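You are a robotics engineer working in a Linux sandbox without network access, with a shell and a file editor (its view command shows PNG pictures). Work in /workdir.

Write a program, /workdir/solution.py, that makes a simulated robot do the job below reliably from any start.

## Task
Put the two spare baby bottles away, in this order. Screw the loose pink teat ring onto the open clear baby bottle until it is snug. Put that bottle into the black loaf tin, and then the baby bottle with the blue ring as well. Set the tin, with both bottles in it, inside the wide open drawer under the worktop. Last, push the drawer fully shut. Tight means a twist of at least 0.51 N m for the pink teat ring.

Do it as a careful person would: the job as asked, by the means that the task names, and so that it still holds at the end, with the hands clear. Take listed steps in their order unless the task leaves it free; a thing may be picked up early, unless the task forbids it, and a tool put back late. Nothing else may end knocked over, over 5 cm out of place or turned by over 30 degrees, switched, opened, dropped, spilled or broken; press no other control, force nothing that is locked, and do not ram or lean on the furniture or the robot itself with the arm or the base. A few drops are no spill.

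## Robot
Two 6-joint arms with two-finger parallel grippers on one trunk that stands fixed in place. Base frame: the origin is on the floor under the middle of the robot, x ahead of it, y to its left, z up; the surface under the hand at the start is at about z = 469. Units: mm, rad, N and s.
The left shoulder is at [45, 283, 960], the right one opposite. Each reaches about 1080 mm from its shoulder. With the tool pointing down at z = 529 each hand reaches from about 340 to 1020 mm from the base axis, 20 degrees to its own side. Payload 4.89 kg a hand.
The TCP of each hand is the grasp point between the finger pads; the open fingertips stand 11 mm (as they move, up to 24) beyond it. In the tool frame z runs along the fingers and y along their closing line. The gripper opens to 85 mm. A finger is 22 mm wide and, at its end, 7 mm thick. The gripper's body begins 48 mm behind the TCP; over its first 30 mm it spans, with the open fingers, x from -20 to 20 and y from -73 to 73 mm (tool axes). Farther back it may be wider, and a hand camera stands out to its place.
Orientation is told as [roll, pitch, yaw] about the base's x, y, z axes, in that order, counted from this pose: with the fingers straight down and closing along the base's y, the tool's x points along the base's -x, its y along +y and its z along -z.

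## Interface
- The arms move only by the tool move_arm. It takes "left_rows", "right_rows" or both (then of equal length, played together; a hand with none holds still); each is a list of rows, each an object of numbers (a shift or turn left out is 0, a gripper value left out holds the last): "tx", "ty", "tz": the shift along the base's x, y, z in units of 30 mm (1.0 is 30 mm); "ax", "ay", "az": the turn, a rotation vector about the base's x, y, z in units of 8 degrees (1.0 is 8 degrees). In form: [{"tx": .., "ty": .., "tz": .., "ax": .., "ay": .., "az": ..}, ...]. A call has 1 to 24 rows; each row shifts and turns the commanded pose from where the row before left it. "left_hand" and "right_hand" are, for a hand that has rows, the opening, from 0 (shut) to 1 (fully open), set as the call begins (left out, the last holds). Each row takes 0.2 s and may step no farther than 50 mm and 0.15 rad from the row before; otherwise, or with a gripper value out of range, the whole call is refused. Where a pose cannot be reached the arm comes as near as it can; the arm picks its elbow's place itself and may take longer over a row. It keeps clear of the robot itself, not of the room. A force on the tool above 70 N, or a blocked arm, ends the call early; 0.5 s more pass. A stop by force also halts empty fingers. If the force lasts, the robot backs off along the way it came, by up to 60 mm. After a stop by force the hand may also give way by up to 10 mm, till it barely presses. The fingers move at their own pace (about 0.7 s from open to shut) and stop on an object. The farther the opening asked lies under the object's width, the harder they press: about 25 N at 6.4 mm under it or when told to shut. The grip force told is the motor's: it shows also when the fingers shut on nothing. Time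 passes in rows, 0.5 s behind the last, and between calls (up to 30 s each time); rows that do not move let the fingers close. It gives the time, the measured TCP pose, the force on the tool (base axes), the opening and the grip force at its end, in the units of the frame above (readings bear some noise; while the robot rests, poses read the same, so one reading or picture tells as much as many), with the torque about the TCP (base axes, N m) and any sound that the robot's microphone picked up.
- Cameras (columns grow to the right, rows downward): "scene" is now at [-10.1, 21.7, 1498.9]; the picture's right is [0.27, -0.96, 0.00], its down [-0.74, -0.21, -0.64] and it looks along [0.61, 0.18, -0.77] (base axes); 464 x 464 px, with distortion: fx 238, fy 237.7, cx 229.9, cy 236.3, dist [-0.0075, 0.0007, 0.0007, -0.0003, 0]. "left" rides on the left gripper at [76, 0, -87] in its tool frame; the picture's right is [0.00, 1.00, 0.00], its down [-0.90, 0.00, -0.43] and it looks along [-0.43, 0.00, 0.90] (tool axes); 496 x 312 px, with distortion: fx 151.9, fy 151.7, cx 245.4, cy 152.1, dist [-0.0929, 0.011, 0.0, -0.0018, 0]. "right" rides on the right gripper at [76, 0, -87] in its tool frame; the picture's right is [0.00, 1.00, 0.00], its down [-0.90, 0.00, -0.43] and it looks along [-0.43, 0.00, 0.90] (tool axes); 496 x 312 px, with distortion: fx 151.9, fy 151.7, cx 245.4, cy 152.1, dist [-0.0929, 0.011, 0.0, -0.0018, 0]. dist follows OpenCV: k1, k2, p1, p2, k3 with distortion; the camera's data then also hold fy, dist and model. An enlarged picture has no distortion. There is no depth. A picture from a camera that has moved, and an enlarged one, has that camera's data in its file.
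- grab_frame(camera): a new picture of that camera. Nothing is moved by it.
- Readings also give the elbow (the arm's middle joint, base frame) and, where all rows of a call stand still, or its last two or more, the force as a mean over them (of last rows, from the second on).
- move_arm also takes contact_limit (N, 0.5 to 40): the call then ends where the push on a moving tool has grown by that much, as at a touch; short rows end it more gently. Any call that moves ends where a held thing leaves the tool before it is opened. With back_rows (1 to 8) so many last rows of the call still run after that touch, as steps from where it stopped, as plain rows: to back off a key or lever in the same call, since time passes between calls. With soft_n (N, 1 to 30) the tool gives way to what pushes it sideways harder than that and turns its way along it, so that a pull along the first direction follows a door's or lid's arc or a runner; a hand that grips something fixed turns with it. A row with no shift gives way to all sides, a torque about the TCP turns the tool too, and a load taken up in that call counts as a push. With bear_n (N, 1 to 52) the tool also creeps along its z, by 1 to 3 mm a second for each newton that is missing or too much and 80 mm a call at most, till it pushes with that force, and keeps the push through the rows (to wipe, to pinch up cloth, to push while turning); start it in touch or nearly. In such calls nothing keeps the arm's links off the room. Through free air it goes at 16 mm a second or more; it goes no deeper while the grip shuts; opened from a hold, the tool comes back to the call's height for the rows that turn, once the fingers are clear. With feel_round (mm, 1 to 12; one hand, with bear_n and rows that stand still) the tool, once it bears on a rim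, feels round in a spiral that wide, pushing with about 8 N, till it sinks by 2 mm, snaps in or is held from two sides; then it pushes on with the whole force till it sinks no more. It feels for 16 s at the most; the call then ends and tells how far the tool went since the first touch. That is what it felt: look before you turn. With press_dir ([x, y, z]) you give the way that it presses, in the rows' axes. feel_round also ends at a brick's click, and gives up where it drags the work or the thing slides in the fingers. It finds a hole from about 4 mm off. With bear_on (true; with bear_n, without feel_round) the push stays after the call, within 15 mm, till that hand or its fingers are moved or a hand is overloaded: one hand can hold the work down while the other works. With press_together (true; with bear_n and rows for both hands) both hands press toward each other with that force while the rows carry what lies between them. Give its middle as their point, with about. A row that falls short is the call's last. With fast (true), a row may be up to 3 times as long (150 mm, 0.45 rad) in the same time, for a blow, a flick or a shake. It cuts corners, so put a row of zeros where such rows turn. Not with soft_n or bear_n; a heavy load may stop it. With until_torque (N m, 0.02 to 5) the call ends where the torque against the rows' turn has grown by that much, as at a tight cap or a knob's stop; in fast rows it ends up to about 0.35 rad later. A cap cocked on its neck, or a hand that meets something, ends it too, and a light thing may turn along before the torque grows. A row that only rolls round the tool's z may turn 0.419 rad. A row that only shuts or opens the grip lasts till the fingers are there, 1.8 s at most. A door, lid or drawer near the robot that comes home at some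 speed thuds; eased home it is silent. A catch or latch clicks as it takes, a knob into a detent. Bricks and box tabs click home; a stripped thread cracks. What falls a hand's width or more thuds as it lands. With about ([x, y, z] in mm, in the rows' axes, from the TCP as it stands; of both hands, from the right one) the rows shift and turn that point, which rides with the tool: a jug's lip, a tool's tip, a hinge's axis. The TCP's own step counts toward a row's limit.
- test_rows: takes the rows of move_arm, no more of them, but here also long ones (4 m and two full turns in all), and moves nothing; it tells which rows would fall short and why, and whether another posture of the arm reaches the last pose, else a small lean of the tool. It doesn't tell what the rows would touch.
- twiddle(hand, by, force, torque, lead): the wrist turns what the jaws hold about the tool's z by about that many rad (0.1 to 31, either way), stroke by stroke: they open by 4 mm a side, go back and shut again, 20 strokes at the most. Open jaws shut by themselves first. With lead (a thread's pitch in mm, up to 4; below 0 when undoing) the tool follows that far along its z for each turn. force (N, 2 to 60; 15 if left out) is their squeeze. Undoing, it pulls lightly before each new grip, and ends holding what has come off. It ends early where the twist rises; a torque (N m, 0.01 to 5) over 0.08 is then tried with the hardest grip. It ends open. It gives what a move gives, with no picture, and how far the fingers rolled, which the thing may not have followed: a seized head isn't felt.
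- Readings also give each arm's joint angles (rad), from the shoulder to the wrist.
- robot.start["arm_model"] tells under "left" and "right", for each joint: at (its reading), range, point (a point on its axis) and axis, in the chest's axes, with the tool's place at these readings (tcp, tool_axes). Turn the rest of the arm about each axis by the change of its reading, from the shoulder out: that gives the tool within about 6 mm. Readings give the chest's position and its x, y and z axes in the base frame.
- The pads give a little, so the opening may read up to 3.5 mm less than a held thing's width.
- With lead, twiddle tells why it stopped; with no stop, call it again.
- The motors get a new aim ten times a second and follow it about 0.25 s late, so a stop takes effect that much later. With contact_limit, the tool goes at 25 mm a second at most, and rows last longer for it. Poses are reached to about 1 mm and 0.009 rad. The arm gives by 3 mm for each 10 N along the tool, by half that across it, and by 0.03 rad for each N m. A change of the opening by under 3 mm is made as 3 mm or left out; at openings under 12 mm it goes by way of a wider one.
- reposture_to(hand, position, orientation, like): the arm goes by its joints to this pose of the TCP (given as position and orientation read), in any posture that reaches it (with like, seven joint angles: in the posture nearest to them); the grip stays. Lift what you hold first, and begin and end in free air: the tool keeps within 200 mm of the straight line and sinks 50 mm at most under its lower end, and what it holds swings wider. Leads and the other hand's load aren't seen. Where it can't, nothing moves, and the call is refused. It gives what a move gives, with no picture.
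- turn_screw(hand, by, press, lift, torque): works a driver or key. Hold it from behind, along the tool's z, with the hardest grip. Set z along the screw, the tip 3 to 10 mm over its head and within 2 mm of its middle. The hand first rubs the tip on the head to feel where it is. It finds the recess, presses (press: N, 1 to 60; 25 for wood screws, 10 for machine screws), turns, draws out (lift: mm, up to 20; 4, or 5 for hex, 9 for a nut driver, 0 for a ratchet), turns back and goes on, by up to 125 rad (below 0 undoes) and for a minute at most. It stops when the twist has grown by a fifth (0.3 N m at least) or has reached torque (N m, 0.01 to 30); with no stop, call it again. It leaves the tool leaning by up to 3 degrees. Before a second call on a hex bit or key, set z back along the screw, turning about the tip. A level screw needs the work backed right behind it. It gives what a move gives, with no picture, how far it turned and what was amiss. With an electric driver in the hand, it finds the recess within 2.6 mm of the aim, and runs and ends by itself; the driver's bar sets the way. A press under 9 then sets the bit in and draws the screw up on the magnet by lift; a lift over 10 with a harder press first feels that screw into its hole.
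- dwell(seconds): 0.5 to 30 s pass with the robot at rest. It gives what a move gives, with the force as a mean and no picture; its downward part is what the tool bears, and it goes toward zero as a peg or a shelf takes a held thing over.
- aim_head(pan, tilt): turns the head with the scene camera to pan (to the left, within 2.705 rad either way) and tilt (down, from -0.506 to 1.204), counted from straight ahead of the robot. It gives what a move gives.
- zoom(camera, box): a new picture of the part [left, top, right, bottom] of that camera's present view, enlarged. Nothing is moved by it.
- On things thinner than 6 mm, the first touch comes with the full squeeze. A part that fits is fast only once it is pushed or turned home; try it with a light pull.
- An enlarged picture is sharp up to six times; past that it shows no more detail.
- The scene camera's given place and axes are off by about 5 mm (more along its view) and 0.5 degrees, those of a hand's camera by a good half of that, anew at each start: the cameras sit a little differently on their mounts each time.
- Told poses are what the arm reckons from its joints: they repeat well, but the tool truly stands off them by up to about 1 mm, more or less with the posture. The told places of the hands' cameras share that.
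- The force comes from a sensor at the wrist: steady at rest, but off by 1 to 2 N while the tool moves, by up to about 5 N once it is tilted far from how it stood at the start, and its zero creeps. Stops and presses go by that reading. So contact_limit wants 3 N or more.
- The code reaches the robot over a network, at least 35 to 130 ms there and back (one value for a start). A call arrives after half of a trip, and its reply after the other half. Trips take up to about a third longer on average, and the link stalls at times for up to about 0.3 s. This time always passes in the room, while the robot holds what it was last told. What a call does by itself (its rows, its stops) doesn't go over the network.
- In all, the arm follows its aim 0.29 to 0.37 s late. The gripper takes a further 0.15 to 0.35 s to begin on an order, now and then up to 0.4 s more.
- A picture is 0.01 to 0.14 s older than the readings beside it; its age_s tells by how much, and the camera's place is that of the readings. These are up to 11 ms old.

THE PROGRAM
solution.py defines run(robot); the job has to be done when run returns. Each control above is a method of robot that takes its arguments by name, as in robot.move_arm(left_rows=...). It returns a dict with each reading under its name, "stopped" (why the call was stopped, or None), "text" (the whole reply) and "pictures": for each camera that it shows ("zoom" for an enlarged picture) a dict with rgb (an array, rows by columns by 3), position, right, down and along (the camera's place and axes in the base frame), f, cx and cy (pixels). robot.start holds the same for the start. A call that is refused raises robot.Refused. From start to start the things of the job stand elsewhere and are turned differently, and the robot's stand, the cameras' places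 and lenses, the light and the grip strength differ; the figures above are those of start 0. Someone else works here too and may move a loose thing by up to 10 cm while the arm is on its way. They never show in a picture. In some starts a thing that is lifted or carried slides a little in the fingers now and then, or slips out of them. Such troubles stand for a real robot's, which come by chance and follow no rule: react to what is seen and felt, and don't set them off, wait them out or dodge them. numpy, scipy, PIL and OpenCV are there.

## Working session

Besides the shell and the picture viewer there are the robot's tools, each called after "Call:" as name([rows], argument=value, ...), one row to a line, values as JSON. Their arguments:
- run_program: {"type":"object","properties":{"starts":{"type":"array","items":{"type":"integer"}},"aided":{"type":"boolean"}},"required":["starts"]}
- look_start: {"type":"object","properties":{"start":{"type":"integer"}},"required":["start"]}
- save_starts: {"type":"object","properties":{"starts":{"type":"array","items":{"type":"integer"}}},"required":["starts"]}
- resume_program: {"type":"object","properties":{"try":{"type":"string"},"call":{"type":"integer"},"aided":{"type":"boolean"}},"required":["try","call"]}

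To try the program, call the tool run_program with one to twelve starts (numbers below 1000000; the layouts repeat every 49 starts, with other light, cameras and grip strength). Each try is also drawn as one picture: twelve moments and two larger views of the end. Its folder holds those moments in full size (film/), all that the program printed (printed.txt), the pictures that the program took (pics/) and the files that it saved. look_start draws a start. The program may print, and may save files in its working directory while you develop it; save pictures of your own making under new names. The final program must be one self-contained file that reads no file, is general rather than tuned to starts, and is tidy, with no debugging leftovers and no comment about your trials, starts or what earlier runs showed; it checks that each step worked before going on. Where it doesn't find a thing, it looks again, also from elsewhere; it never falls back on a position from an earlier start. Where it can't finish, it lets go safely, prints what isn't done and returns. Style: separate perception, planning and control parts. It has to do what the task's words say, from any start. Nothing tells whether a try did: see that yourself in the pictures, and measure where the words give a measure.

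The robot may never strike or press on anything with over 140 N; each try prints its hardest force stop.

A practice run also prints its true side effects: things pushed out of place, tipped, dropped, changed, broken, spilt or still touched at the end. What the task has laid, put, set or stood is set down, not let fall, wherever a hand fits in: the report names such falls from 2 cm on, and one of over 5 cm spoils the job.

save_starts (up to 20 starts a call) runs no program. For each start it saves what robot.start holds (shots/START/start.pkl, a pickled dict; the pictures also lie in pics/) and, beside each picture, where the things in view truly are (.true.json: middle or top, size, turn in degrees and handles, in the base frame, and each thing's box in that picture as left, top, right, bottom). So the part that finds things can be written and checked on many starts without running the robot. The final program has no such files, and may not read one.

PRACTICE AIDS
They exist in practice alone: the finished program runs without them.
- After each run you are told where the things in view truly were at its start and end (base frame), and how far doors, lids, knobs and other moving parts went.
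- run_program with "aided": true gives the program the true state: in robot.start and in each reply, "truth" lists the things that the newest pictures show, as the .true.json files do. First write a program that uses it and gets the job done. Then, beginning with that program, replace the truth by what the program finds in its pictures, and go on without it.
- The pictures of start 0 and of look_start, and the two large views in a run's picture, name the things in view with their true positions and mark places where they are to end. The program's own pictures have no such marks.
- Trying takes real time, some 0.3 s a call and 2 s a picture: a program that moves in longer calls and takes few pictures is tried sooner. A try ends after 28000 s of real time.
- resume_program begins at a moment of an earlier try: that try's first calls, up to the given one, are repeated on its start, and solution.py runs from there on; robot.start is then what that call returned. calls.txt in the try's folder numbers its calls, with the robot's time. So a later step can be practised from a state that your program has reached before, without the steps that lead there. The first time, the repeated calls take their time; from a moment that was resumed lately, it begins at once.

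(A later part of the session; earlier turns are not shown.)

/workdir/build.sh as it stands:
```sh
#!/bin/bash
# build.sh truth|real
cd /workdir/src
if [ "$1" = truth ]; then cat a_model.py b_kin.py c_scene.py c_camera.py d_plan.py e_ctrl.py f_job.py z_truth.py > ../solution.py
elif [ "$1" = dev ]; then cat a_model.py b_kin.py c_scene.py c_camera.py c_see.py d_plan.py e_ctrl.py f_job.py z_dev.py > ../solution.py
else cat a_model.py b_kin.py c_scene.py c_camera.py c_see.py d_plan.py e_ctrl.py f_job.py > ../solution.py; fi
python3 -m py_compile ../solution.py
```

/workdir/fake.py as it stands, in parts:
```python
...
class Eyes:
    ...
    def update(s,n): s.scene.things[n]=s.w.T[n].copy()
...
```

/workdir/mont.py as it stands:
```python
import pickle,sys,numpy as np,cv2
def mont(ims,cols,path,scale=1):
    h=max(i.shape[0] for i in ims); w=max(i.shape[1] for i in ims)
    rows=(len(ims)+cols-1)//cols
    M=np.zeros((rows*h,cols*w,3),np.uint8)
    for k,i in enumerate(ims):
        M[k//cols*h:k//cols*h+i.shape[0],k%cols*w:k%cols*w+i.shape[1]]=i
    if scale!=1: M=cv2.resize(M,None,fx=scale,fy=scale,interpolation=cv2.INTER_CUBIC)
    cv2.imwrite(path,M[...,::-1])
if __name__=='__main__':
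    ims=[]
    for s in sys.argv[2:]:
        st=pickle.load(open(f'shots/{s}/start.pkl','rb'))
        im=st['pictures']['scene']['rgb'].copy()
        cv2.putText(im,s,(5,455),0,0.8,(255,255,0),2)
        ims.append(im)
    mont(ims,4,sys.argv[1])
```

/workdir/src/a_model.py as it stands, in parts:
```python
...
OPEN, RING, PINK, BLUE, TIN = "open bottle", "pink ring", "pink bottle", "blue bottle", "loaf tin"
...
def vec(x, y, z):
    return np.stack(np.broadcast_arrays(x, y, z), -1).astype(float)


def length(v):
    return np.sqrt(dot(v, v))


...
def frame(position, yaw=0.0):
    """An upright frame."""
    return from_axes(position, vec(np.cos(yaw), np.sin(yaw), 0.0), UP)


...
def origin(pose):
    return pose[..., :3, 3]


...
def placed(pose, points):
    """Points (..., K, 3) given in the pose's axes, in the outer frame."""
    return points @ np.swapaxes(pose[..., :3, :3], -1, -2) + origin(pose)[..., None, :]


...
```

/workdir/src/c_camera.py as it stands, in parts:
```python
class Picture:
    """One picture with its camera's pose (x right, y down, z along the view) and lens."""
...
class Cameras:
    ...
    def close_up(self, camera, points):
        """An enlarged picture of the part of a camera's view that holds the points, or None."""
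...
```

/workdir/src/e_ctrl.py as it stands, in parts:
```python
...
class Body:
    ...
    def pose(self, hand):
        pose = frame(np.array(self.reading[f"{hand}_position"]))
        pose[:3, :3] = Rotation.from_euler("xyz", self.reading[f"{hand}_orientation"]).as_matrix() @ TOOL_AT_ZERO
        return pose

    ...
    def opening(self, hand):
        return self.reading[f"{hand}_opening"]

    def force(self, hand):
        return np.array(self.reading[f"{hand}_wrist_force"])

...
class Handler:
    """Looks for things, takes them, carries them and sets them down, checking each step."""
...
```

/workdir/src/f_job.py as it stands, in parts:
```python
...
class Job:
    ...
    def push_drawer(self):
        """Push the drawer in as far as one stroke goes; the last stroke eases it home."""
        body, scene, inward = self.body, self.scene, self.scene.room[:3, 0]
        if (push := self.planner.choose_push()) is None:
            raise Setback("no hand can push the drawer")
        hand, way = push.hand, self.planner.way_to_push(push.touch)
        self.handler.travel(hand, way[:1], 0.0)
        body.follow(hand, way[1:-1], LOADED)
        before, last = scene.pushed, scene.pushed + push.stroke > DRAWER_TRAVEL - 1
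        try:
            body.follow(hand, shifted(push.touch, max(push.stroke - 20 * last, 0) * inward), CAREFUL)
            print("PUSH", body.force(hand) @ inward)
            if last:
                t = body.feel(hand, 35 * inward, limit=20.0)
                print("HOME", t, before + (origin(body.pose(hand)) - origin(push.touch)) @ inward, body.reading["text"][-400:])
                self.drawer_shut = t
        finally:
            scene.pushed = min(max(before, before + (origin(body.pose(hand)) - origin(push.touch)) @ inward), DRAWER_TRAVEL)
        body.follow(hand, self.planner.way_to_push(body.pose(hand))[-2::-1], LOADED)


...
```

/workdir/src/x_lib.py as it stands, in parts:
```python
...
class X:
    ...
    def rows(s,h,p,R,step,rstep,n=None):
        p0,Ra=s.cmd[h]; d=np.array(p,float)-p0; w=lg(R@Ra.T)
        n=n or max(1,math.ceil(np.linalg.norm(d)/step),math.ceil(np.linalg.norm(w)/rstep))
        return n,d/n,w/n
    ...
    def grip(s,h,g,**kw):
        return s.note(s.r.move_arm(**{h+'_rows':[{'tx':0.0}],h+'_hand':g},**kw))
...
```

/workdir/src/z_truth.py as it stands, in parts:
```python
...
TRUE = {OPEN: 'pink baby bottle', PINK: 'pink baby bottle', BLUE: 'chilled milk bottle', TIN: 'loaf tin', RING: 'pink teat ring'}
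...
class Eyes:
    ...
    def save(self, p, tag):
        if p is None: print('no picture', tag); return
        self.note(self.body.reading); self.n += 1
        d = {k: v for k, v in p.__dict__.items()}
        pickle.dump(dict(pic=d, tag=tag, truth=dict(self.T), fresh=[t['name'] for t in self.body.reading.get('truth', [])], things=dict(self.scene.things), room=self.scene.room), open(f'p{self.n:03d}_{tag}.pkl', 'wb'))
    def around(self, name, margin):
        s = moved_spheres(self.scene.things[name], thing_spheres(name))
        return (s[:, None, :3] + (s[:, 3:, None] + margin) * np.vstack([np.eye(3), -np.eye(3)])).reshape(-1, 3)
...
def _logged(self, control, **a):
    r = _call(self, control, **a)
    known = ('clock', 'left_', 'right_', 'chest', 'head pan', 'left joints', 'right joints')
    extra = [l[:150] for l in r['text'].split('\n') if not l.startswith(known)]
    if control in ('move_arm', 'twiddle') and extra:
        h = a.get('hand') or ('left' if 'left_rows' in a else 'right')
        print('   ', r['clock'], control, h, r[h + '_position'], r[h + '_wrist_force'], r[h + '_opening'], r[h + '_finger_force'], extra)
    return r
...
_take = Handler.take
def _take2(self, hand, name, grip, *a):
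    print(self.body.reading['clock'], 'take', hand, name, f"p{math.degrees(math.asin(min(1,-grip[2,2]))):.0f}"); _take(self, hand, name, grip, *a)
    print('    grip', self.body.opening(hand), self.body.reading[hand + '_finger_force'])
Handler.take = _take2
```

View /workdir/runs/015_start0/film.png

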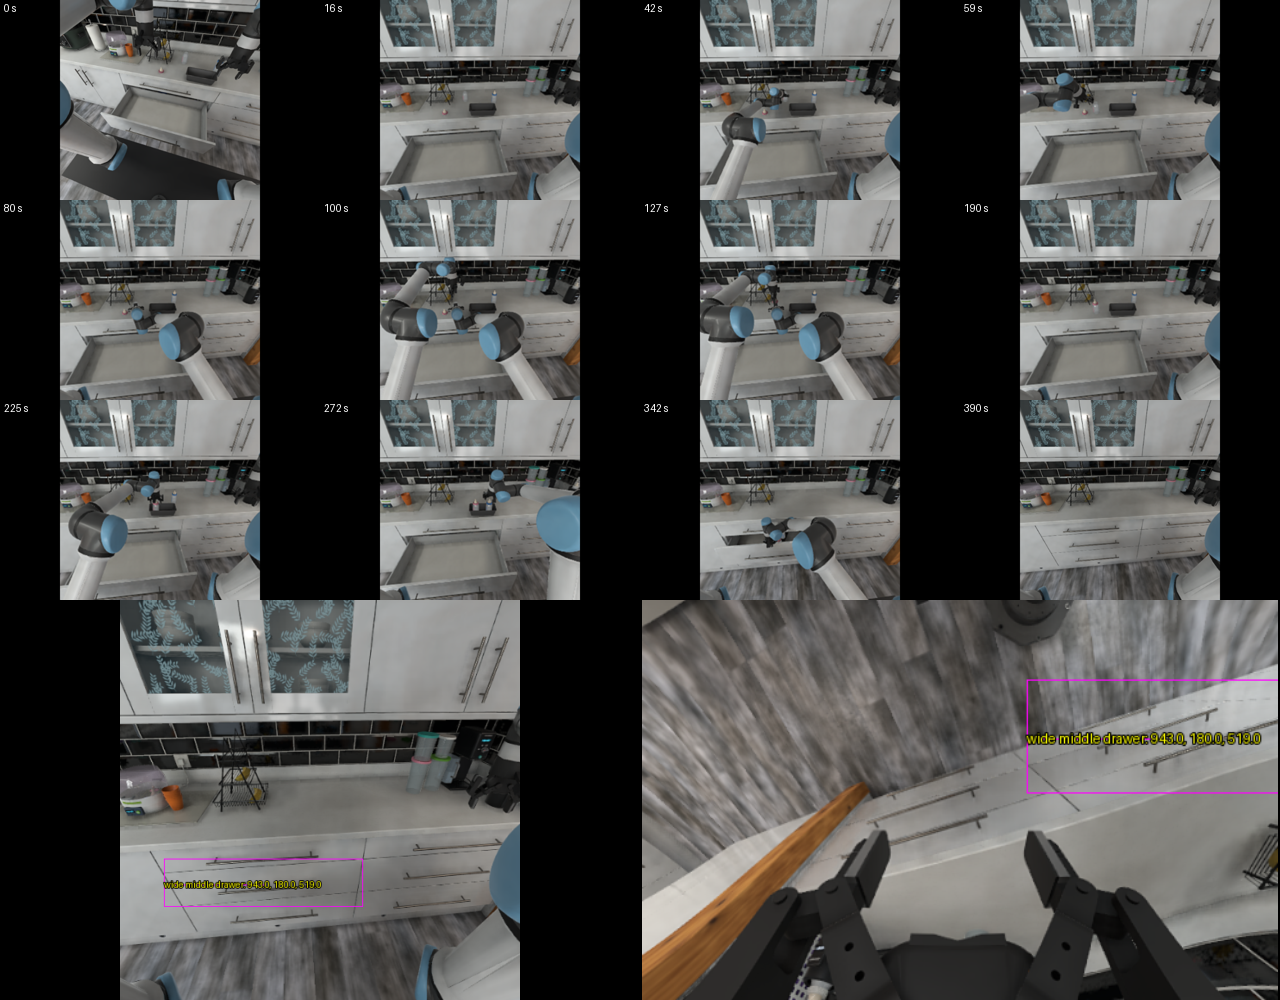

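```bash
cd /workdir && cp solution.py /workdir/src/_truth_v1.py && ls runs/015_start0 | tr '\n' ' '; df -h . | tail -1
```

```text
calls.txt film film.png p001_first.pkl p002_first.pkl p003_first.pkl p004_head.pkl p005_survey.pkl p006_survey.pkl p007_survey.pkl p008_inspect_openbottle.pkl p009_inspect_openbottle.pkl p010_watch.pkl p011_inspect_openbottle.pkl p012_watch.pkl p013_inspect_openbottle.pkl p014_inspect_openbottle.pkl p015_sight.pkl p016_sight.pkl p017_inspect_pinkring.pkl p018_inspect_pinkring.pkl p019_watch.pkl p020_inspect_pinkbottle.pkl p021_watch.pkl p022_inspect_pinkbottle.pkl p023_inspect_pinkbottle.pkl p024_watch.pkl p025_inspect_loaftin.pkl p026_inspect_pinkbottle.pkl p027_watch.pkl p028_inspect_bluebottle.pkl p029_inspect_bluebottle.pkl p030_watch.pkl p031_inspect_loaftin.pkl p032_inspect_bluebottle.pkl p033_watch.pkl p034_inspect_loaftin.pkl p035_inspect_loaftin.pkl p036_inspect_loaftin.pkl pics printed.txt solution.py /dev/vda        252G  1.7G   80G   3% /
```

```bash
cd /workdir && python3 - <<'EOF'
s=open('src/z_truth.py').read()
s=s.replace("if not l.startswith(known)]","if not l.startswith(known) and 'as much as was asked' not in l]")
s=s.replace("""    print(self.body.reading['clock'], 'take', hand, name, f"p{math.degrees(math.asin(min(1,-grip[2,2]))):.0f}"); _take(self, hand, name, grip, *a)
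    print('    grip', self.body.opening(hand), self.body.reading[hand + '_finger_force'])
""","""    _take(self, hand, name, grip, *a)
    print(f"[{self.body.reading['clock']:.0f} {hand[0]} {name} p{math.degrees(math.asin(min(1,-grip[2,2]))):.0f} {self.body.reading[hand + '_finger_force']:.0f}N]", end=' ')
""")
s+='''_carry = Handler.carry
def _carry2(self, hand, name, places):
    goal = _carry(self, hand, name, places); e = self.eyes
    e.save(e.cameras.close_up(hand, e.around(name, 25)), 'held_' + name.split()[0] + name.split()[1])
    t = e.T[TRUE[name]]; h = {TIN: 35, RING: 25.5}.get(name, 56); d = np.array(t['centre']) - placed(self.scene.things[name], vec([0], 0, h))[0]
    if length(d) > 2.5 or t['tilt'] > 1: print('\\n  HELD', name, np.round(d), 'tilt', t['tilt'], 'op', self.body.opening(hand))
    return goal
Handler.carry = _carry2
'''
open('src/z_truth.py','w').write(s)
s=open('src/f_job.py').read()
s=s.replace("""            print("PUSH", body.force(hand) @ inward)
""","""            print("PUSH", round(body.force(hand) @ inward), end=" ")
""").replace("""print("HOME", t, before + (origin(body.pose(hand)) - origin(push.touch)) @ inward, body.reading["text"][-400:])""","""print("HOME", t, round(before + (origin(body.pose(hand)) - origin(push.touch)) @ inward, 1))""")
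open('src/f_job.py','w').write(s)
EOF
./build.sh truth
```

```text
(no output)
```

Call:
run_program(starts=[54,66,71,70,81,67,50,84,94,89,72,61], aided=true)

```text
start 54: the program ran to its end; ended at 558 s after 261 calls; force stops 0; side effects: none; picture: runs/016_start54/film.png
truly, at the start (base frame, mm): pink baby bottle middle [883.0, -496.0, 966.0], turned 168.0 degrees; loaf tin top [642.0, -478.0, 914.0], turned -57.0 degrees; chilled milk bottle middle [354.0, -715.0, 966.0], turned -124.0 degrees; loaf tin middle [642.0, -478.0, 945.0], turned -57.0 degrees; wide middle drawer inside top [544.0, -7.0, 469.0], turned -135.0 degrees; wide middle drawer middle [497.0, 40.0, 519.0], slid to 420.0 (shut 0.0, open 420.0); blue teat ring middle [354.0, -715.0, 1037.0], turned -124.0 degrees
truly, at the end (base frame, mm): pink baby bottle middle [837.0, -316.0, 529.0], turned 157.0 degrees; chilled milk bottle middle [776.0, -208.0, 529.0], turned -127.0 degrees; loaf tin middle [804.0, -263.0, 504.0], turned -60.0 degrees; wide middle drawer middle [794.0, -257.0, 519.0], slid to -0.0 (shut 0.0, open 420.0); cereal bowl middle [769.0, -627.0, 1436.0], turned -158.0 degrees; cereal bowl middle [769.0, -627.0, 1461.0], turned -114.0 degrees
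truly, parts that move: wide middle drawer slides from 0 (shut) to 420 (open) mm: 420 at the start, -0 to 420 on the way, -0 at the end; wide top drawer slides from 0 (shut) to 420 (open) mm: 0 at the start, 0 to 0 on the way, 0 at the end
  moved open bottle [-8. 73.  0.] t 33.4
Setback: the open bottle is not where it was
[61 r open bottle p45 25N] 
  HELD open bottle [-0.  1. -7.] tilt 1 op 59.6
[100 l open bottle p25 24N] [132 r pink ring p90 24N]     135.4 move_arm right [709.9, -186.5, 1039.5] [-0.3, -0.5, -0.3] 25.5 1.5 ['stopped in row 6 (right hand): the held thing left the tool; the commanded pose is now the measured one']
Setback: the pink ring slipped out of the fingers
[176 l open bottle p25 25N]   moved pink ring [-21. -30.   0.] t 195.4
Setback: the pink ring is not where it was
[248 l open bottle p35 25N] [287 l open bottle p25 25N] [320 r pink ring p90 25N]     358.7 twiddle right [633.2, -244.1, 1036.2] [-0.3, 0.0, -0.9] 64.8 0.1 ['fingers rolled: 4.608', 'strokes: 4', 'stopped: the twist at the wrist rose to the torque asked for']
  moved pink bottle [-4.  1.  0.] t 363.5
[404 r pink bottle p45 25N] [449 r blue bottle p75 24N] [491 r loaf tin p68 25N] 
  HELD loaf tin [-1.  0. -6.] tilt 3 op 10.0
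PUSH -15     546.0 move_arm left [725.1, -18.0, 674.8] [-1.5, 1.6, 0.6] 0.0 20.0 ['heard: click']
HOME True 420.7
Done.

start 66: the program ran to its end; ended at 415 s after 188 calls; force stops 0; side effects: none; picture: runs/016_start66/film.png
truly, at the start (base frame, mm): pink baby bottle middle [848.0, -797.0, 966.0], turned 172.0 degrees; loaf tin top [727.0, -868.0, 914.0], turned 133.0 degrees; chilled milk bottle middle [442.0, -658.0, 966.0], turned 104.0 degrees; loaf tin middle [727.0, -868.0, 945.0], turned 133.0 degrees; wide middle drawer inside top [474.0, -290.0, 469.0], turned -135.0 degrees; wide middle drawer middle [426.0, -242.0, 519.0], slid to 420.0 (shut 0.0, open 420.0); blue teat ring middle [442.0, -658.0, 1037.0], turned 104.0 degrees
truly, at the end (base frame, mm): pink baby bottle middle [834.0, -523.0, 529.0], turned -131.0 degrees; chilled milk bottle middle [714.0, -493.0, 529.0], turned 167.0 degrees; loaf tin middle [774.0, -508.0, 504.0], turned 165.0 degrees; wide middle drawer middle [724.0, -539.0, 519.0], slid to -0.0 (shut 0.0, open 420.0); banana middle [875.0, -546.0, 1087.0]; banana middle [840.0, -573.0, 956.0]; wire fruit stand middle [902.0, -527.0, 1106.0], turned -135.0 degrees
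truly, parts that move: wide middle drawer slides from 0 (shut) to 420 (open) mm: 420 at the start, -0 to 420 on the way, -0 at the end; wide top drawer slides from 0 (shut) to 420 (open) mm: 0 at the start, 0 to 0 on the way, 0 at the end; steriliser start button slides from 0 (shut) to 3 (open) mm: -0 at the start, -0 to -0 on the way, -0 at the end
[50 r open bottle p55 44N] [96 l open bottle p25 44N] [128 r pink ring p90 43N]     167.5 twiddle right [795.5, -328.9, 1035.1] [0.3, 0.0, 0.1] 65.5 0.0 ['fingers rolled: 4.573', 'strokes: 4', 'stopped: the twist at the wrist rose to the torque asked for']
[211 r loaf tin p68 44N] [255 r pink bottle p45 44N] [306 r blue bottle p75 43N] [346 r loaf tin p68 44N] PUSH -13     403.4 move_arm right [613.6, -341.9, 674.4] [0.0, -1.5, 1.4] 0.0 35.6 ['heard: click']
HOME True 420.3
Done.

start 71: the program ran to its end; ended at 419 s after 189 calls; force stops 0; side effects: none; picture: runs/016_start71/film.png
truly, at the start (base frame, mm): pink baby bottle middle [833.0, 239.0, 966.0], turned 68.0 degrees; chilled milk bottle middle [1064.0, -149.0, 966.0], turned 52.0 degrees; loaf tin middle [1019.0, 331.0, 945.0], turned 100.0 degrees; wide middle drawer inside top [502.0, 50.0, 469.0], turned -45.0 degrees; wide middle drawer middle [455.0, 2.0, 519.0], slid to 420.0 (shut 0.0, open 420.0); pink teat ring middle [622.0, 255.0, 935.0], turned -45.0 degrees; banana middle [758.0, 451.0, 1087.0]; wire fruit stand middle [739.0, 478.0, 1106.0], turned -45.0 degrees; orange stacking cup middle [463.0, 683.0, 1000.0], turned -45.0 degrees; banana middle [785.0, 416.0, 956.0]
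truly, at the end (base frame, mm): pink baby bottle middle [817.0, 327.0, 529.0], turned 76.0 degrees; chilled milk bottle middle [784.0, 208.0, 529.0], turned 42.0 degrees; loaf tin middle [800.0, 267.0, 504.0], turned 75.0 degrees; wide middle drawer middle [752.0, 299.0, 519.0], slid to -0.0 (shut 0.0, open 420.0); banana middle [758.0, 451.0, 1087.0]; wire fruit stand middle [739.0, 478.0, 1106.0], turned -45.0 degrees; banana middle [785.0, 416.0, 956.0]; orange stacking cup middle [463.0, 683.0, 1000.0], turned -45.0 degrees; orange stacking cup middle [463.0, 683.0, 978.0], turned -45.0 degrees; orange stacking cup middle [463.0, 683.0, 957.0], turned -45.0 degrees
truly, parts that move: wide middle drawer slides from 0 (shut) to 420 (open) mm: 420 at the start, -0 to 420 on the way, -0 at the end; wide top drawer slides from 0 (shut) to 420 (open) mm: 0 at the start, 0 to 0 on the way, 0 at the end
  moved open bottle [-85.  -1.  -1.] t 36.9
Setback: the open bottle is not where it was
[74 r open bottle p35 39N] 
  HELD open bottle [ -0.   0. -12.] tilt 1 op 57.3
[111 r open bottle p25 39N] [143 l pink ring p90 39N]     183.3 twiddle left [804.4, 70.0, 1036.6] [-0.5, 0.5, 0.3] 64.8 0.0 ['fingers rolled: 4.468', 'strokes: 4', 'stopped: the twist at the wrist rose to the torque asked for']
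[222 l loaf tin p47 38N] [261 l pink bottle p45 38N] [306 r blue bottle p30 39N] [350 l loaf tin p68 39N] PUSH -14     406.8 move_arm right [726.0, 18.0, 673.5] [-3.5, 1.0, 1.3] 0.0 21.2 ['heard: click']
HOME True 420.7
Done.

start 70: the program ran to its end; ended at 436 s after 199 calls; force stops 0; side effects: none; picture: runs/016_start70/film.png
truly, at the start (base frame, mm): pink baby bottle middle [1038.0, 75.0, 966.0], turned 78.0 degrees; loaf tin top [1032.0, -116.0, 914.0], turned -158.0 degrees; chilled milk bottle middle [827.0, -313.0, 966.0], turned 113.0 degrees; loaf tin middle [1032.0, -116.0, 945.0], turned -158.0 degrees; wide middle drawer inside top [590.0, 130.0, 469.0], turned -90.0 degrees; wide middle drawer middle [523.0, 130.0, 519.0], slid to 420.0 (shut 0.0, open 420.0); blue teat ring middle [827.0, -313.0, 1037.0], turned 113.0 degrees; pink teat ring middle [820.0, 190.0, 935.0], turned -90.0 degrees
truly, at the end (base frame, mm): pink baby bottle middle [1018.0, 144.0, 529.0], turned 104.0 degrees; chilled milk bottle middle [897.0, 112.0, 529.0], turned 151.0 degrees; loaf tin middle [956.0, 129.0, 504.0], turned -165.0 degrees; wide middle drawer middle [943.0, 130.0, 519.0], slid to -0.0 (shut 0.0, open 420.0)
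truly, parts that move: wide middle drawer slides from 0 (shut) to 420 (open) mm: 420 at the start, -0 to 420 on the way, -0 at the end; wide top drawer slides from 0 (shut) to 420 (open) mm: 0 at the start, 0 to 0 on the way, 0 at the end
  moved open bottle [-78. -15.   0.] t 35.2
Setback: the open bottle is not where it was
[66 r open bottle p35 25N] [106 r open bottle p25 26N] [140 l pink ring p90 25N]     180.1 twiddle left [801.0, 79.8, 1035.0] [0.4, -0.5, 0.5] 65.5 0.0 ['fingers rolled: 3.752', 'strokes: 4', 'stopped: the twist at the wrist rose to the torque asked for']
[219 r loaf tin p68 25N] 
  HELD loaf tin [-3.  1. -2.] tilt 0 op 10.0
[257 r pink bottle p45 25N] [301 r blue bottle p60 25N] [343 r loaf tin p68 25N] PUSH -15 PUSH -15     423.8 move_arm left [724.7, 130.9, 673.8] [-2.5, -0.4, 0.8] 0.0 15.3 ['heard: click']
HOME True 419.6
Done.

start 81: the program ran to its end; ended at 366 s after 161 calls; force stops 0; side effects: none; picture: runs/016_start81/film.png
truly, at the start (base frame, mm): pink baby bottle middle [629.0, -503.0, 966.0], turned 5.0 degrees; loaf tin top [529.0, -752.0, 914.0], turned 28.0 degrees; chilled milk bottle middle [316.0, -831.0, 966.0], turned 121.0 degrees; loaf tin middle [529.0, -752.0, 945.0], turned 28.0 degrees; wide middle drawer inside top [474.0, -290.0, 469.0], turned -135.0 degrees; wide middle drawer middle [426.0, -242.0, 519.0], slid to 420.0 (shut 0.0, open 420.0); blue teat ring middle [316.0, -831.0, 1037.0], turned 121.0 degrees; pink teat ring middle [679.0, -410.0, 935.0], turned -135.0 degrees
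truly, at the end (base frame, mm): pink baby bottle middle [794.0, -564.0, 529.0], turned -24.0 degrees; chilled milk bottle middle [672.0, -530.0, 529.0], turned 78.0 degrees; loaf tin middle [732.0, -547.0, 504.0], turned -15.0 degrees; wide middle drawer middle [724.0, -539.0, 519.0], slid to -0.0 (shut 0.0, open 420.0); banana middle [875.0, -546.0, 1087.0]; banana middle [840.0, -573.0, 956.0]; wire fruit stand middle [902.0, -527.0, 1106.0], turned -135.0 degrees
truly, parts that move: wide middle drawer slides from 0 (shut) to 420 (open) mm: 420 at the start, -0 to 420 on the way, -0 at the end; wide top drawer slides from 0 (shut) to 420 (open) mm: 0 at the start, 0 to 0 on the way, 0 at the end; steriliser start button slides from 0 (shut) to 3 (open) mm: -0 at the start, -0 to -0 on the way, -0 at the end
[58 r open bottle p35 29N] [97 l open bottle p25 29N] [127 r pink ring p90 28N]     167.8 twiddle right [777.1, -310.3, 1035.1] [0.9, -0.4, -0.2] 65.1 0.1 ['fingers rolled: 4.59', 'strokes: 4', 'stopped: the twist at the wrist rose to the torque asked for']
[210 r pink bottle p60 29N] [257 r blue bottle p75 28N] [296 r loaf tin p68 28N] PUSH -13     354.3 move_arm right [611.8, -343.9, 674.3] [1.8, -0.8, -2.2] 0.0 22.8 ['heard: click']
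HOME True 420.5
Done.

start 67: the program ran to its end; ended at 369 s after 171 calls; force stops 0; side effects: none; picture: runs/016_start67/film.png
truly, at the start (base frame, mm): pink baby bottle middle [885.0, -442.0, 966.0], turned -164.0 degrees; loaf tin top [583.0, -353.0, 914.0], turned 60.0 degrees; chilled milk bottle middle [538.0, -744.0, 966.0], turned 113.0 degrees; loaf tin middle [583.0, -353.0, 945.0], turned 60.0 degrees; wide middle drawer inside top [544.0, -7.0, 469.0], turned -135.0 degrees; wide middle drawer middle [497.0, 40.0, 519.0], slid to 420.0 (shut 0.0, open 420.0); blue teat ring middle [538.0, -744.0, 1037.0], turned 113.0 degrees; pink teat ring middle [750.0, -127.0, 935.0], turned -135.0 degrees
truly, at the end (base frame, mm): pink baby bottle middle [880.0, -255.0, 529.0], turned -157.0 degrees; chilled milk bottle middle [793.0, -342.0, 529.0], turned 98.0 degrees; loaf tin middle [838.0, -299.0, 504.0], turned 45.0 degrees; wide middle drawer middle [794.0, -257.0, 519.0], slid to -0.0 (shut 0.0, open 420.0); cereal bowl middle [769.0, -627.0, 1436.0], turned -158.0 degrees; cereal bowl middle [769.0, -627.0, 1461.0], turned -114.0 degrees
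truly, parts that move: wide middle drawer slides from 0 (shut) to 420 (open) mm: 420 at the start, -0 to 420 on the way, -0 at the end; wide top drawer slides from 0 (shut) to 420 (open) mm: 0 at the start, 0 to 0 on the way, 0 at the end
  moved open bottle [ 25. -50.   0.] t 31.1
Setback: the open bottle is not where it was
[57 r open bottle p45 33N] [99 l open bottle p25 34N] [130 r pink ring p90 33N]     175.1 twiddle right [392.3, -562.4, 1036.0] [-0.5, -0.6, -0.4] 64.8 0.1 ['fingers rolled: 4.468', 'strokes: 4', 'stopped: the twist at the wrist rose to the torque asked for']
[216 r pink bottle p90 32N] [259 r blue bottle p45 33N] [301 r loaf tin p68 33N] PUSH -14     356.6 move_arm left [724.7, -18.2, 673.8] [-4.1, 0.6, 3.3] 0.0 24.8 ['heard: click']
HOME True 420.6
Done.

start 50: the program ran to its end; ended at 421 s after 174 calls; force stops 0; side effects: none; picture: runs/016_start50/film.png
truly, at the start (base frame, mm): pink baby bottle middle [793.0, -214.0, 966.0], turned -69.0 degrees; chilled milk bottle middle [1105.0, -436.0, 966.0], turned 23.0 degrees; loaf tin middle [954.0, -318.0, 945.0], turned -107.0 degrees; wide middle drawer inside top [540.0, 30.0, 469.0], turned -90.0 degrees; wide middle drawer middle [473.0, 30.0, 519.0], slid to 420.0 (shut 0.0, open 420.0)
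truly, at the end (base frame, mm): pink baby bottle middle [965.0, 48.0, 529.0], turned -135.0 degrees; chilled milk bottle middle [844.0, 15.0, 529.0], turned -34.0 degrees; loaf tin middle [904.0, 30.0, 504.0], turned -165.0 degrees; wide middle drawer middle [893.0, 30.0, 519.0], slid to -0.0 (shut 0.0, open 420.0)
truly, parts that move: wide middle drawer slides from 0 (shut) to 420 (open) mm: 420 at the start, -0 to 420 on the way, -0 at the end; wide top drawer slides from 0 (shut) to 420 (open) mm: 0 at the start, 0 to 0 on the way, 0 at the end; steriliser start button slides from 0 (shut) to 3 (open) mm: -0 at the start, -0 to -0 on the way, -0 at the end
[60 l open bottle p35 37N] [108 r open bottle p25 38N] [139 l pink ring p90 38N]     180.9 twiddle left [769.9, 254.3, 1035.7] [0.9, -0.3, -0.1] 65.2 0.1 ['fingers rolled: 4.346', 'strokes: 4', 'stopped: the twist at the wrist rose to the torque asked for']
[225 r pink bottle p60 37N] [273 r blue bottle p45 38N] [317 r loaf tin p68 38N] PUSH -15 PUSH -14     407.6 move_arm right [674.8, 29.4, 674.7] [-0.7, 0.1, 2.4] 0.0 30.6 ['heard: click']
HOME True 420.6
Done.

start 84: the program ran to its end; ended at 434 s after 192 calls; force stops 0; side effects: none; picture: runs/016_start84/film.png
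truly, at the start (base frame, mm): pink baby bottle middle [751.0, 392.0, 966.0], turned 170.0 degrees; chilled milk bottle middle [735.0, -409.0, 966.0], turned 80.0 degrees; loaf tin middle [990.0, -31.0, 945.0], turned -136.0 degrees; wide middle drawer inside top [540.0, 230.0, 469.0], turned -90.0 degrees; wide middle drawer middle [473.0, 230.0, 519.0], slid to 420.0 (shut 0.0, open 420.0); pink teat ring middle [770.0, 290.0, 935.0], turned -90.0 degrees
truly, at the end (base frame, mm): pink baby bottle middle [970.0, 172.0, 529.0], turned 111.0 degrees; chilled milk bottle middle [844.0, 172.0, 529.0], turned 41.0 degrees; loaf tin middle [907.0, 171.0, 504.0], turned 180.0 degrees; wide middle drawer middle [893.0, 230.0, 519.0], slid to -0.0 (shut 0.0, open 420.0)
truly, parts that move: wide middle drawer slides from 0 (shut) to 420 (open) mm: 420 at the start, -0 to 420 on the way, -0 at the end; wide top drawer slides from 0 (shut) to 420 (open) mm: 0 at the start, 0 to 0 on the way, 0 at the end
[53 l open bottle p35 24N] [95 r open bottle p25 24N] [126 l pink ring p90 24N]     166.8 twiddle left [797.0, 154.5, 1035.8] [-0.2, -0.2, -1.1] 65.2 0.0 ['fingers rolled: 4.259', 'strokes: 4', 'stopped: the twist at the wrist rose to the torque asked for']
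[209 r loaf tin p68 24N] [245 l pink bottle p45 24N] [288 r blue bottle p60 24N] [332 l loaf tin p68 24N] PUSH -15 PUSH -15     420.6 move_arm right [674.1, 230.3, 673.6] [-1.6, -0.3, 0.8] 0.0 19.3 ['heard: click']
HOME True 419.9
Done.

start 94: the program ran to its end; ended at 395 s after 175 calls; force stops 0; side effects: none; picture: runs/016_start94/film.png
truly, at the start (base frame, mm): pink baby bottle middle [1011.0, 24.0, 966.0], turned -173.0 degrees; loaf tin top [987.0, -303.0, 914.0], turned 140.0 degrees; chilled milk bottle middle [971.0, -523.0, 966.0], turned -45.0 degrees; loaf tin middle [987.0, -303.0, 945.0], turned 140.0 degrees; wide middle drawer inside top [640.0, 130.0, 469.0], turned -90.0 degrees; wide middle drawer middle [573.0, 130.0, 519.0], slid to 420.0 (shut 0.0, open 420.0); pink teat ring middle [870.0, 190.0, 935.0], turned -90.0 degrees
truly, at the end (base frame, mm): pink baby bottle middle [1064.0, 147.0, 529.0], turned -122.0 degrees; chilled milk bottle middle [946.0, 112.0, 529.0], turned 10.0 degrees; loaf tin middle [1006.0, 129.0, 504.0], turned -165.0 degrees; wide middle drawer middle [993.0, 130.0, 519.0], slid to -0.0 (shut 0.0, open 420.0)
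truly, parts that move: wide middle drawer slides from 0 (shut) to 420 (open) mm: 420 at the start, -0 to 420 on the way, -0 at the end; wide top drawer slides from 0 (shut) to 420 (open) mm: 0 at the start, 0 to 0 on the way, 0 at the end; steriliser start button slides from 0 (shut) to 3 (open) mm: -0 at the start, -0 to -0 on the way, -0 at the end; baby top drawer slides from 0 (shut) to 420 (open) mm: 0 at the start, 0 to 0 on the way, 0 at the end
[43 l open bottle p35 37N] [85 r open bottle p25 38N] [120 l pink ring p90 38N]     169.2 twiddle left [835.9, 329.2, 1035.6] [-0.1, 0.1, 0.4] 64.8 0.0 ['fingers rolled: 4.363', 'strokes: 4', 'stopped: the twist at the wrist rose to the torque asked for']
[211 r pink bottle p30 37N] [259 r blue bottle p60 38N] [301 r loaf tin p68 38N] PUSH -15 PUSH -14     382.0 move_arm right [774.3, 130.2, 673.8] [-3.4, -1.9, 0.7] 0.0 27.9 ['heard: click']
HOME True 419.2
Done.

start 89: the program ran to its end; ended at 437 s after 199 calls; force stops 0; side effects: none; picture: runs/016_start89/film.png
truly, at the start (base frame, mm): pink baby bottle middle [712.0, -365.0, 966.0], turned 63.0 degrees; loaf tin top [817.0, -561.0, 914.0], turned 179.0 degrees; chilled milk bottle middle [637.0, -737.0, 966.0], turned 48.0 degrees; loaf tin middle [817.0, -561.0, 945.0], turned 179.0 degrees; wide middle drawer inside top [544.0, -7.0, 469.0], turned -135.0 degrees; wide middle drawer middle [497.0, 40.0, 519.0], slid to 420.0 (shut 0.0, open 420.0); blue teat ring middle [637.0, -737.0, 1037.0], turned 48.0 degrees
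truly, at the end (base frame, mm): pink baby bottle middle [818.0, -328.0, 529.0], turned 47.0 degrees; chilled milk bottle middle [698.0, -297.0, 529.0], turned 35.0 degrees; loaf tin middle [760.0, -309.0, 504.0], turned 165.0 degrees; wide middle drawer middle [794.0, -257.0, 519.0], slid to -0.0 (shut 0.0, open 420.0); cereal bowl middle [769.0, -627.0, 1436.0], turned -158.0 degrees; cereal bowl middle [769.0, -627.0, 1461.0], turned -114.0 degrees
truly, parts that move: wide middle drawer slides from 0 (shut) to 420 (open) mm: 420 at the start, -0 to 420 on the way, -0 at the end; wide top drawer slides from 0 (shut) to 420 (open) mm: 0 at the start, 0 to 0 on the way, 0 at the end
[60 l open bottle p35 24N] [102 l open bottle p25 24N] [134 r pink ring p90 24N]     175.6 twiddle right [660.1, -294.8, 1034.9] [-0.3, -0.2, -1.0] 64.6 0.1 ['fingers rolled: 4.503', 'strokes: 4', 'stopped: the twist at the wrist rose to the torque asked for']
[215 r loaf tin p61 24N] [256 r pink bottle p45 24N]     259.9 move_arm right [671.9, -376.7, 1108.5] [0.3, -0.1, -1.7] 25.6 1.7 ['stopped in row 6 (right hand): the held thing left the tool; the commanded pose is now the measured one']
Setback: the pink bottle slipped out of the fingers
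[284 r pink bottle p45 24N] [327 r blue bottle p45 24N] [367 r loaf tin p68 24N] 
  HELD loaf tin [ 1.  1. -9.] tilt 4 op 9.9
PUSH -15     424.1 move_arm left [724.9, -18.8, 674.5] [-1.1, 3.6, 0.0] 0.0 19.1 ['heard: click']
HOME True 421.2
Done.

start 72: the program ran to its end; ended at 374 s after 166 calls; force stops 0; side effects: none; picture: runs/016_start72/film.png
truly, at the start (base frame, mm): pink baby bottle middle [728.0, -545.0, 966.0], turned 31.0 degrees; loaf tin top [644.0, -859.0, 914.0], turned 90.0 degrees; chilled milk bottle middle [339.0, -967.0, 966.0], turned -102.0 degrees; loaf tin middle [644.0, -859.0, 945.0], turned 90.0 degrees; wide middle drawer inside top [509.0, -325.0, 469.0], turned -135.0 degrees; wide middle drawer middle [462.0, -278.0, 519.0], slid to 420.0 (shut 0.0, open 420.0); pink teat ring middle [714.0, -445.0, 935.0], turned -135.0 degrees
truly, at the end (base frame, mm): pink baby bottle middle [870.0, -558.0, 529.0], turned 77.0 degrees; chilled milk bottle middle [750.0, -526.0, 529.0], turned -27.0 degrees; loaf tin middle [810.0, -541.0, 504.0], turned 165.0 degrees; wide middle drawer middle [759.0, -575.0, 519.0], slid to -0.0 (shut 0.0, open 420.0)
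truly, parts that move: wide middle drawer slides from 0 (shut) to 420 (open) mm: 420 at the start, -0 to 420 on the way, -0 at the end; wide top drawer slides from 0 (shut) to 420 (open) mm: 0 at the start, 0 to 0 on the way, 0 at the end; steriliser start button slides from 0 (shut) to 3 (open) mm: -0 at the start, -0 to -0 on the way, -0 at the end
[48 r open bottle p35 43N] [88 l open bottle p25 42N] [119 r pink ring p90 42N]     158.7 twiddle right [813.8, -344.7, 1035.9] [-0.6, 0.7, -0.1] 65.7 0.0 ['fingers rolled: 4.538', 'strokes: 4', 'stopped: the twist at the wrist rose to the torque asked for']
[208 r pink bottle p45 42N] [259 r blue bottle p60 42N] [302 r loaf tin p68 42N] PUSH -14     362.5 move_arm right [603.5, -422.4, 674.7] [1.4, 2.4, -1.3] 0.0 34.8 ['heard: click']
HOME True 420.6
Done.

start 61: the program ran to its end; ended at 411 s after 186 calls; force stops 0; side effects: none; picture: runs/016_start61/film.png
truly, at the start (base frame, mm): pink baby bottle middle [941.0, 124.0, 966.0], turned 52.0 degrees; loaf tin top [864.0, -95.0, 914.0], turned -168.0 degrees; chilled milk bottle middle [798.0, -525.0, 966.0], turned -47.0 degrees; loaf tin middle [864.0, -95.0, 945.0], turned -168.0 degrees; wide middle drawer inside top [590.0, 180.0, 469.0], turned -90.0 degrees; wide middle drawer middle [523.0, 180.0, 519.0], slid to 420.0 (shut 0.0, open 420.0); pink teat ring middle [820.0, 240.0, 935.0], turned -90.0 degrees
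truly, at the end (base frame, mm): pink baby bottle middle [1017.0, 181.0, 529.0], turned 18.0 degrees; chilled milk bottle middle [894.0, 182.0, 529.0], turned -59.0 degrees; loaf tin middle [956.0, 181.0, 504.0], turned 180.0 degrees; wide middle drawer middle [943.0, 180.0, 519.0], slid to -0.0 (shut 0.0, open 420.0)
truly, parts that move: wide middle drawer slides from 0 (shut) to 420 (open) mm: 420 at the start, -0 to 420 on the way, -0 at the end; wide top drawer slides from 0 (shut) to 420 (open) mm: 0 at the start, 0 to 0 on the way, 0 at the end; baby top drawer slides from 0 (shut) to 420 (open) mm: 0 at the start, 0 to 0 on the way, 0 at the end
[45 r open bottle p45 35N]     48.6 move_arm right [836.1, 106.3, 1004.1] [-0.5, -0.2, 0.2] 7.2 0.1 ['stopped in row 6 (right hand): the held thing left the tool; the commanded pose is now the measured one']
Setback: the open bottle slipped out of the fingers
[81 l open bottle p35 35N] [119 r open bottle p25 35N] [152 l pink ring p90 36N]     192.3 twiddle left [820.9, 104.9, 1035.1] [0.2, 0.1, -0.5] 64.3 0.2 ['fingers rolled: 4.398', 'strokes: 4', 'stopped: the twist at the wrist rose to the torque asked for']
[232 r pink bottle p60 36N] [276 r blue bottle p75 35N] [320 l loaf tin p68 35N] PUSH -15 PUSH -14     398.9 move_arm left [724.5, 179.5, 673.6] [-0.5, -1.0, 0.3] 0.0 25.5 ['heard: click']
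HOME True 419.4
Done.
```

```bash
cd /workdir
cat > data.py <<'EOF'
import sys,time,json,pickle,glob,os
PARTS=[f for f in ('a_model','b_kin','c_scene','c_camera','c_see','d_plan') if os.path.exists(f'/workdir/src/{f}.py')]
for _f in PARTS: exec(compile(open(f'/workdir/src/{_f}.py').read(),_f,'exec'))
from mont import mont
TRUE = {OPEN: 'pink baby bottle', PINK: 'pink baby bottle', BLUE: 'chilled milk bottle', TIN: 'loaf tin', RING: 'pink teat ring'}
def load(f):
    d=pickle.load(open(f,'rb')); p=Picture.__new__(Picture); p.__dict__.update(d['pic']); p.d=d; p.file=f
    if hasattr(p,'prepare'): p.prepare()
    return p
def true(p,name):
    t=p.d['truth'][TRUE[name]]
    return frame(np.r_[t['centre'][:2],t['foot_top_z'][0]],math.radians(t['yaw']) if name==TIN else 0.)
def files(pat,runs='01[56]_*'): return sorted(glob.glob(f'/workdir/runs/{runs}/p*_{pat}.pkl'))
def show(ims,cols,path,size=None):
    ims=[i if i.ndim==3 else np.dstack([i]*3) for i in ims]
    if size: ims=[cv2.resize(i,(size,int(size*i.shape[0]/i.shape[1])),interpolation=cv2.INTER_AREA) for i in ims]
    W=max(i.shape[1] for i in ims); rows=[]
    for k in range(0,len(ims),cols):
        r=ims[k:k+cols]; H=max(i.shape[0] for i in r); o=np.zeros((H,W*cols,3),np.uint8)
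        for j,i in enumerate(r): o[:i.shape[0],j*W:j*W+i.shape[1]]=i
        rows.append(o)
    cv2.imwrite('/workdir/view/'+path,np.vstack(rows)[...,::-1])
EOF
python3 - <<'EOF'
from data import *
ims=[]
for r in ('016_start54','016_start71','016_start50'):
    ims+=[load(f).rgb for f in files('survey',r)]
show(ims,3,'a.png')
EOF
```

```text
(no output)
```

View /workdir/view/a.png

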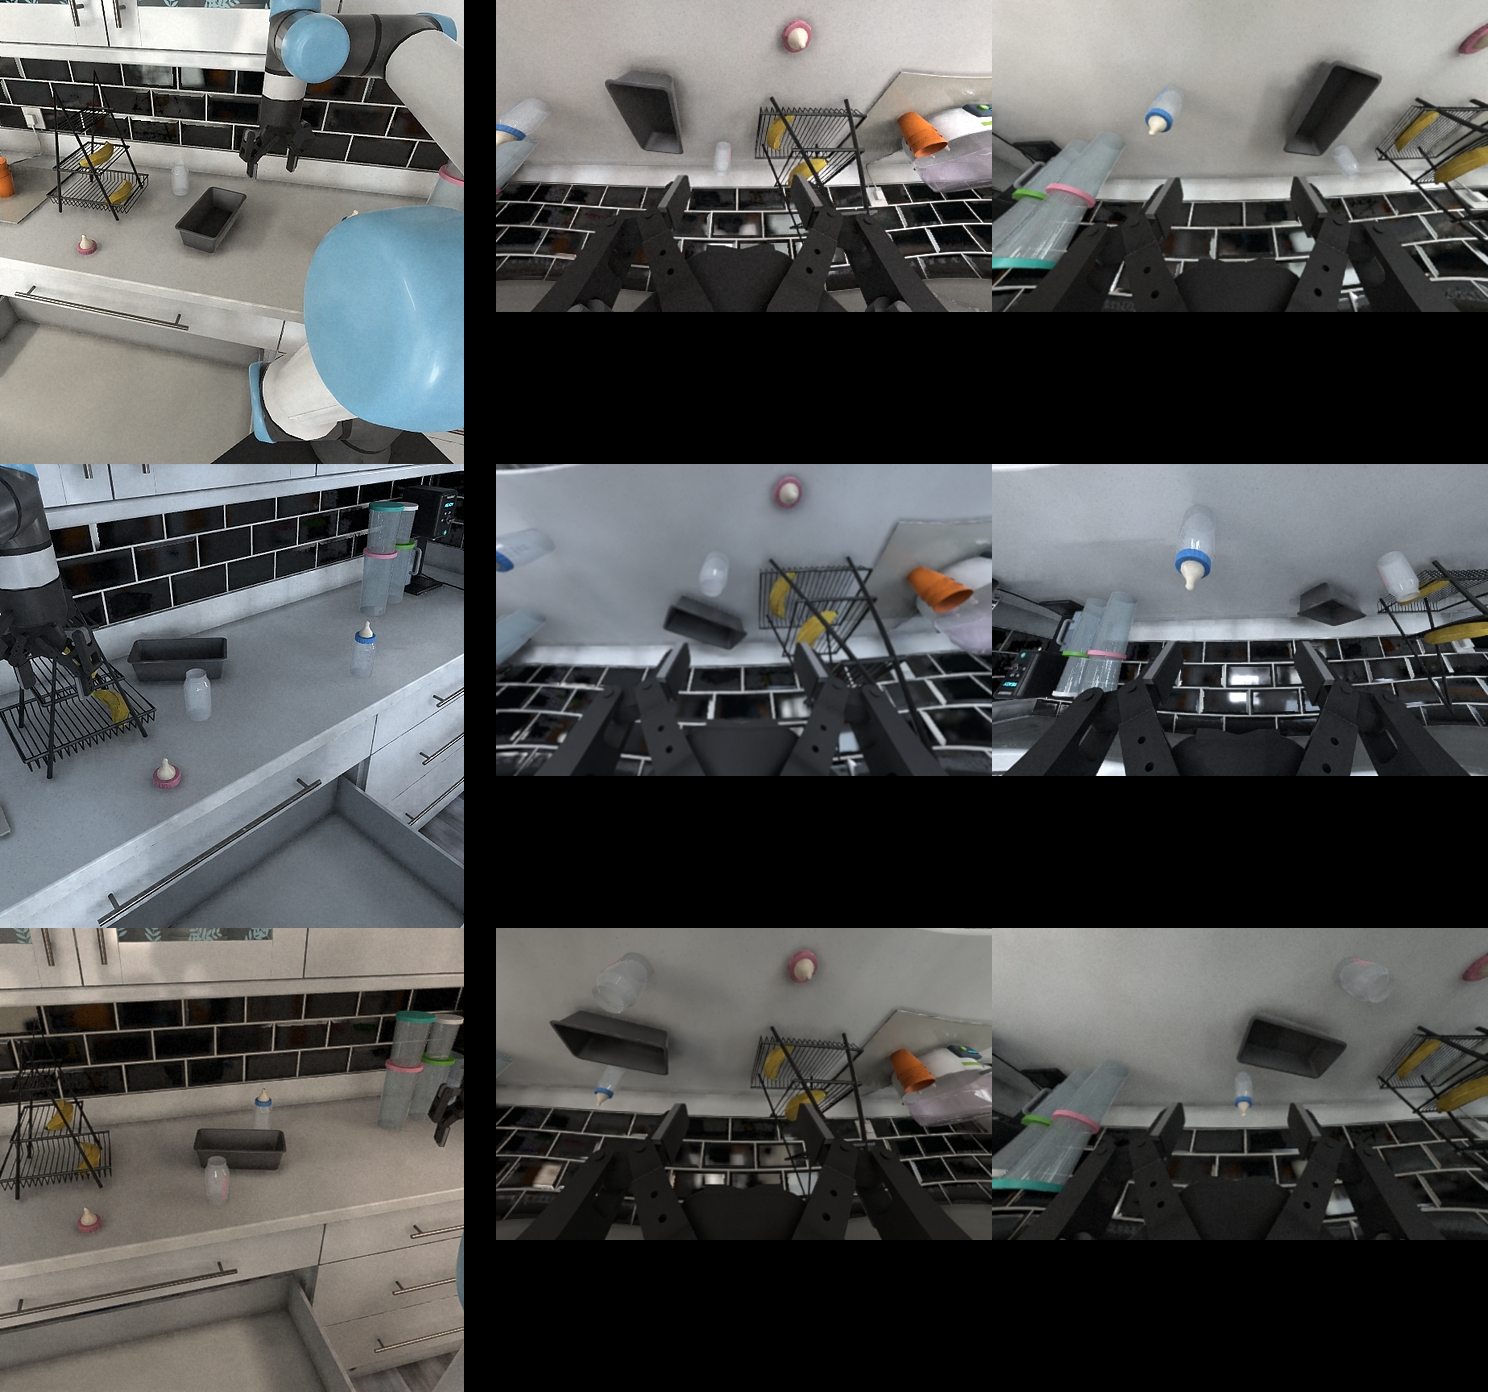

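```bash
cd /workdir && python3 - <<'EOF'
from data import *
ims=[]
for r in ('016_start54','016_start71','016_start50','016_start94'):
    F=files('inspect_openbottle',r); F=F[-5:]
    ims+=[load(f).rgb for f in F[:2]+F[3:5]+files('sight',r)[-2:]]
show(ims,4,'a.png',372)
EOF
```

```text
(no output)
```

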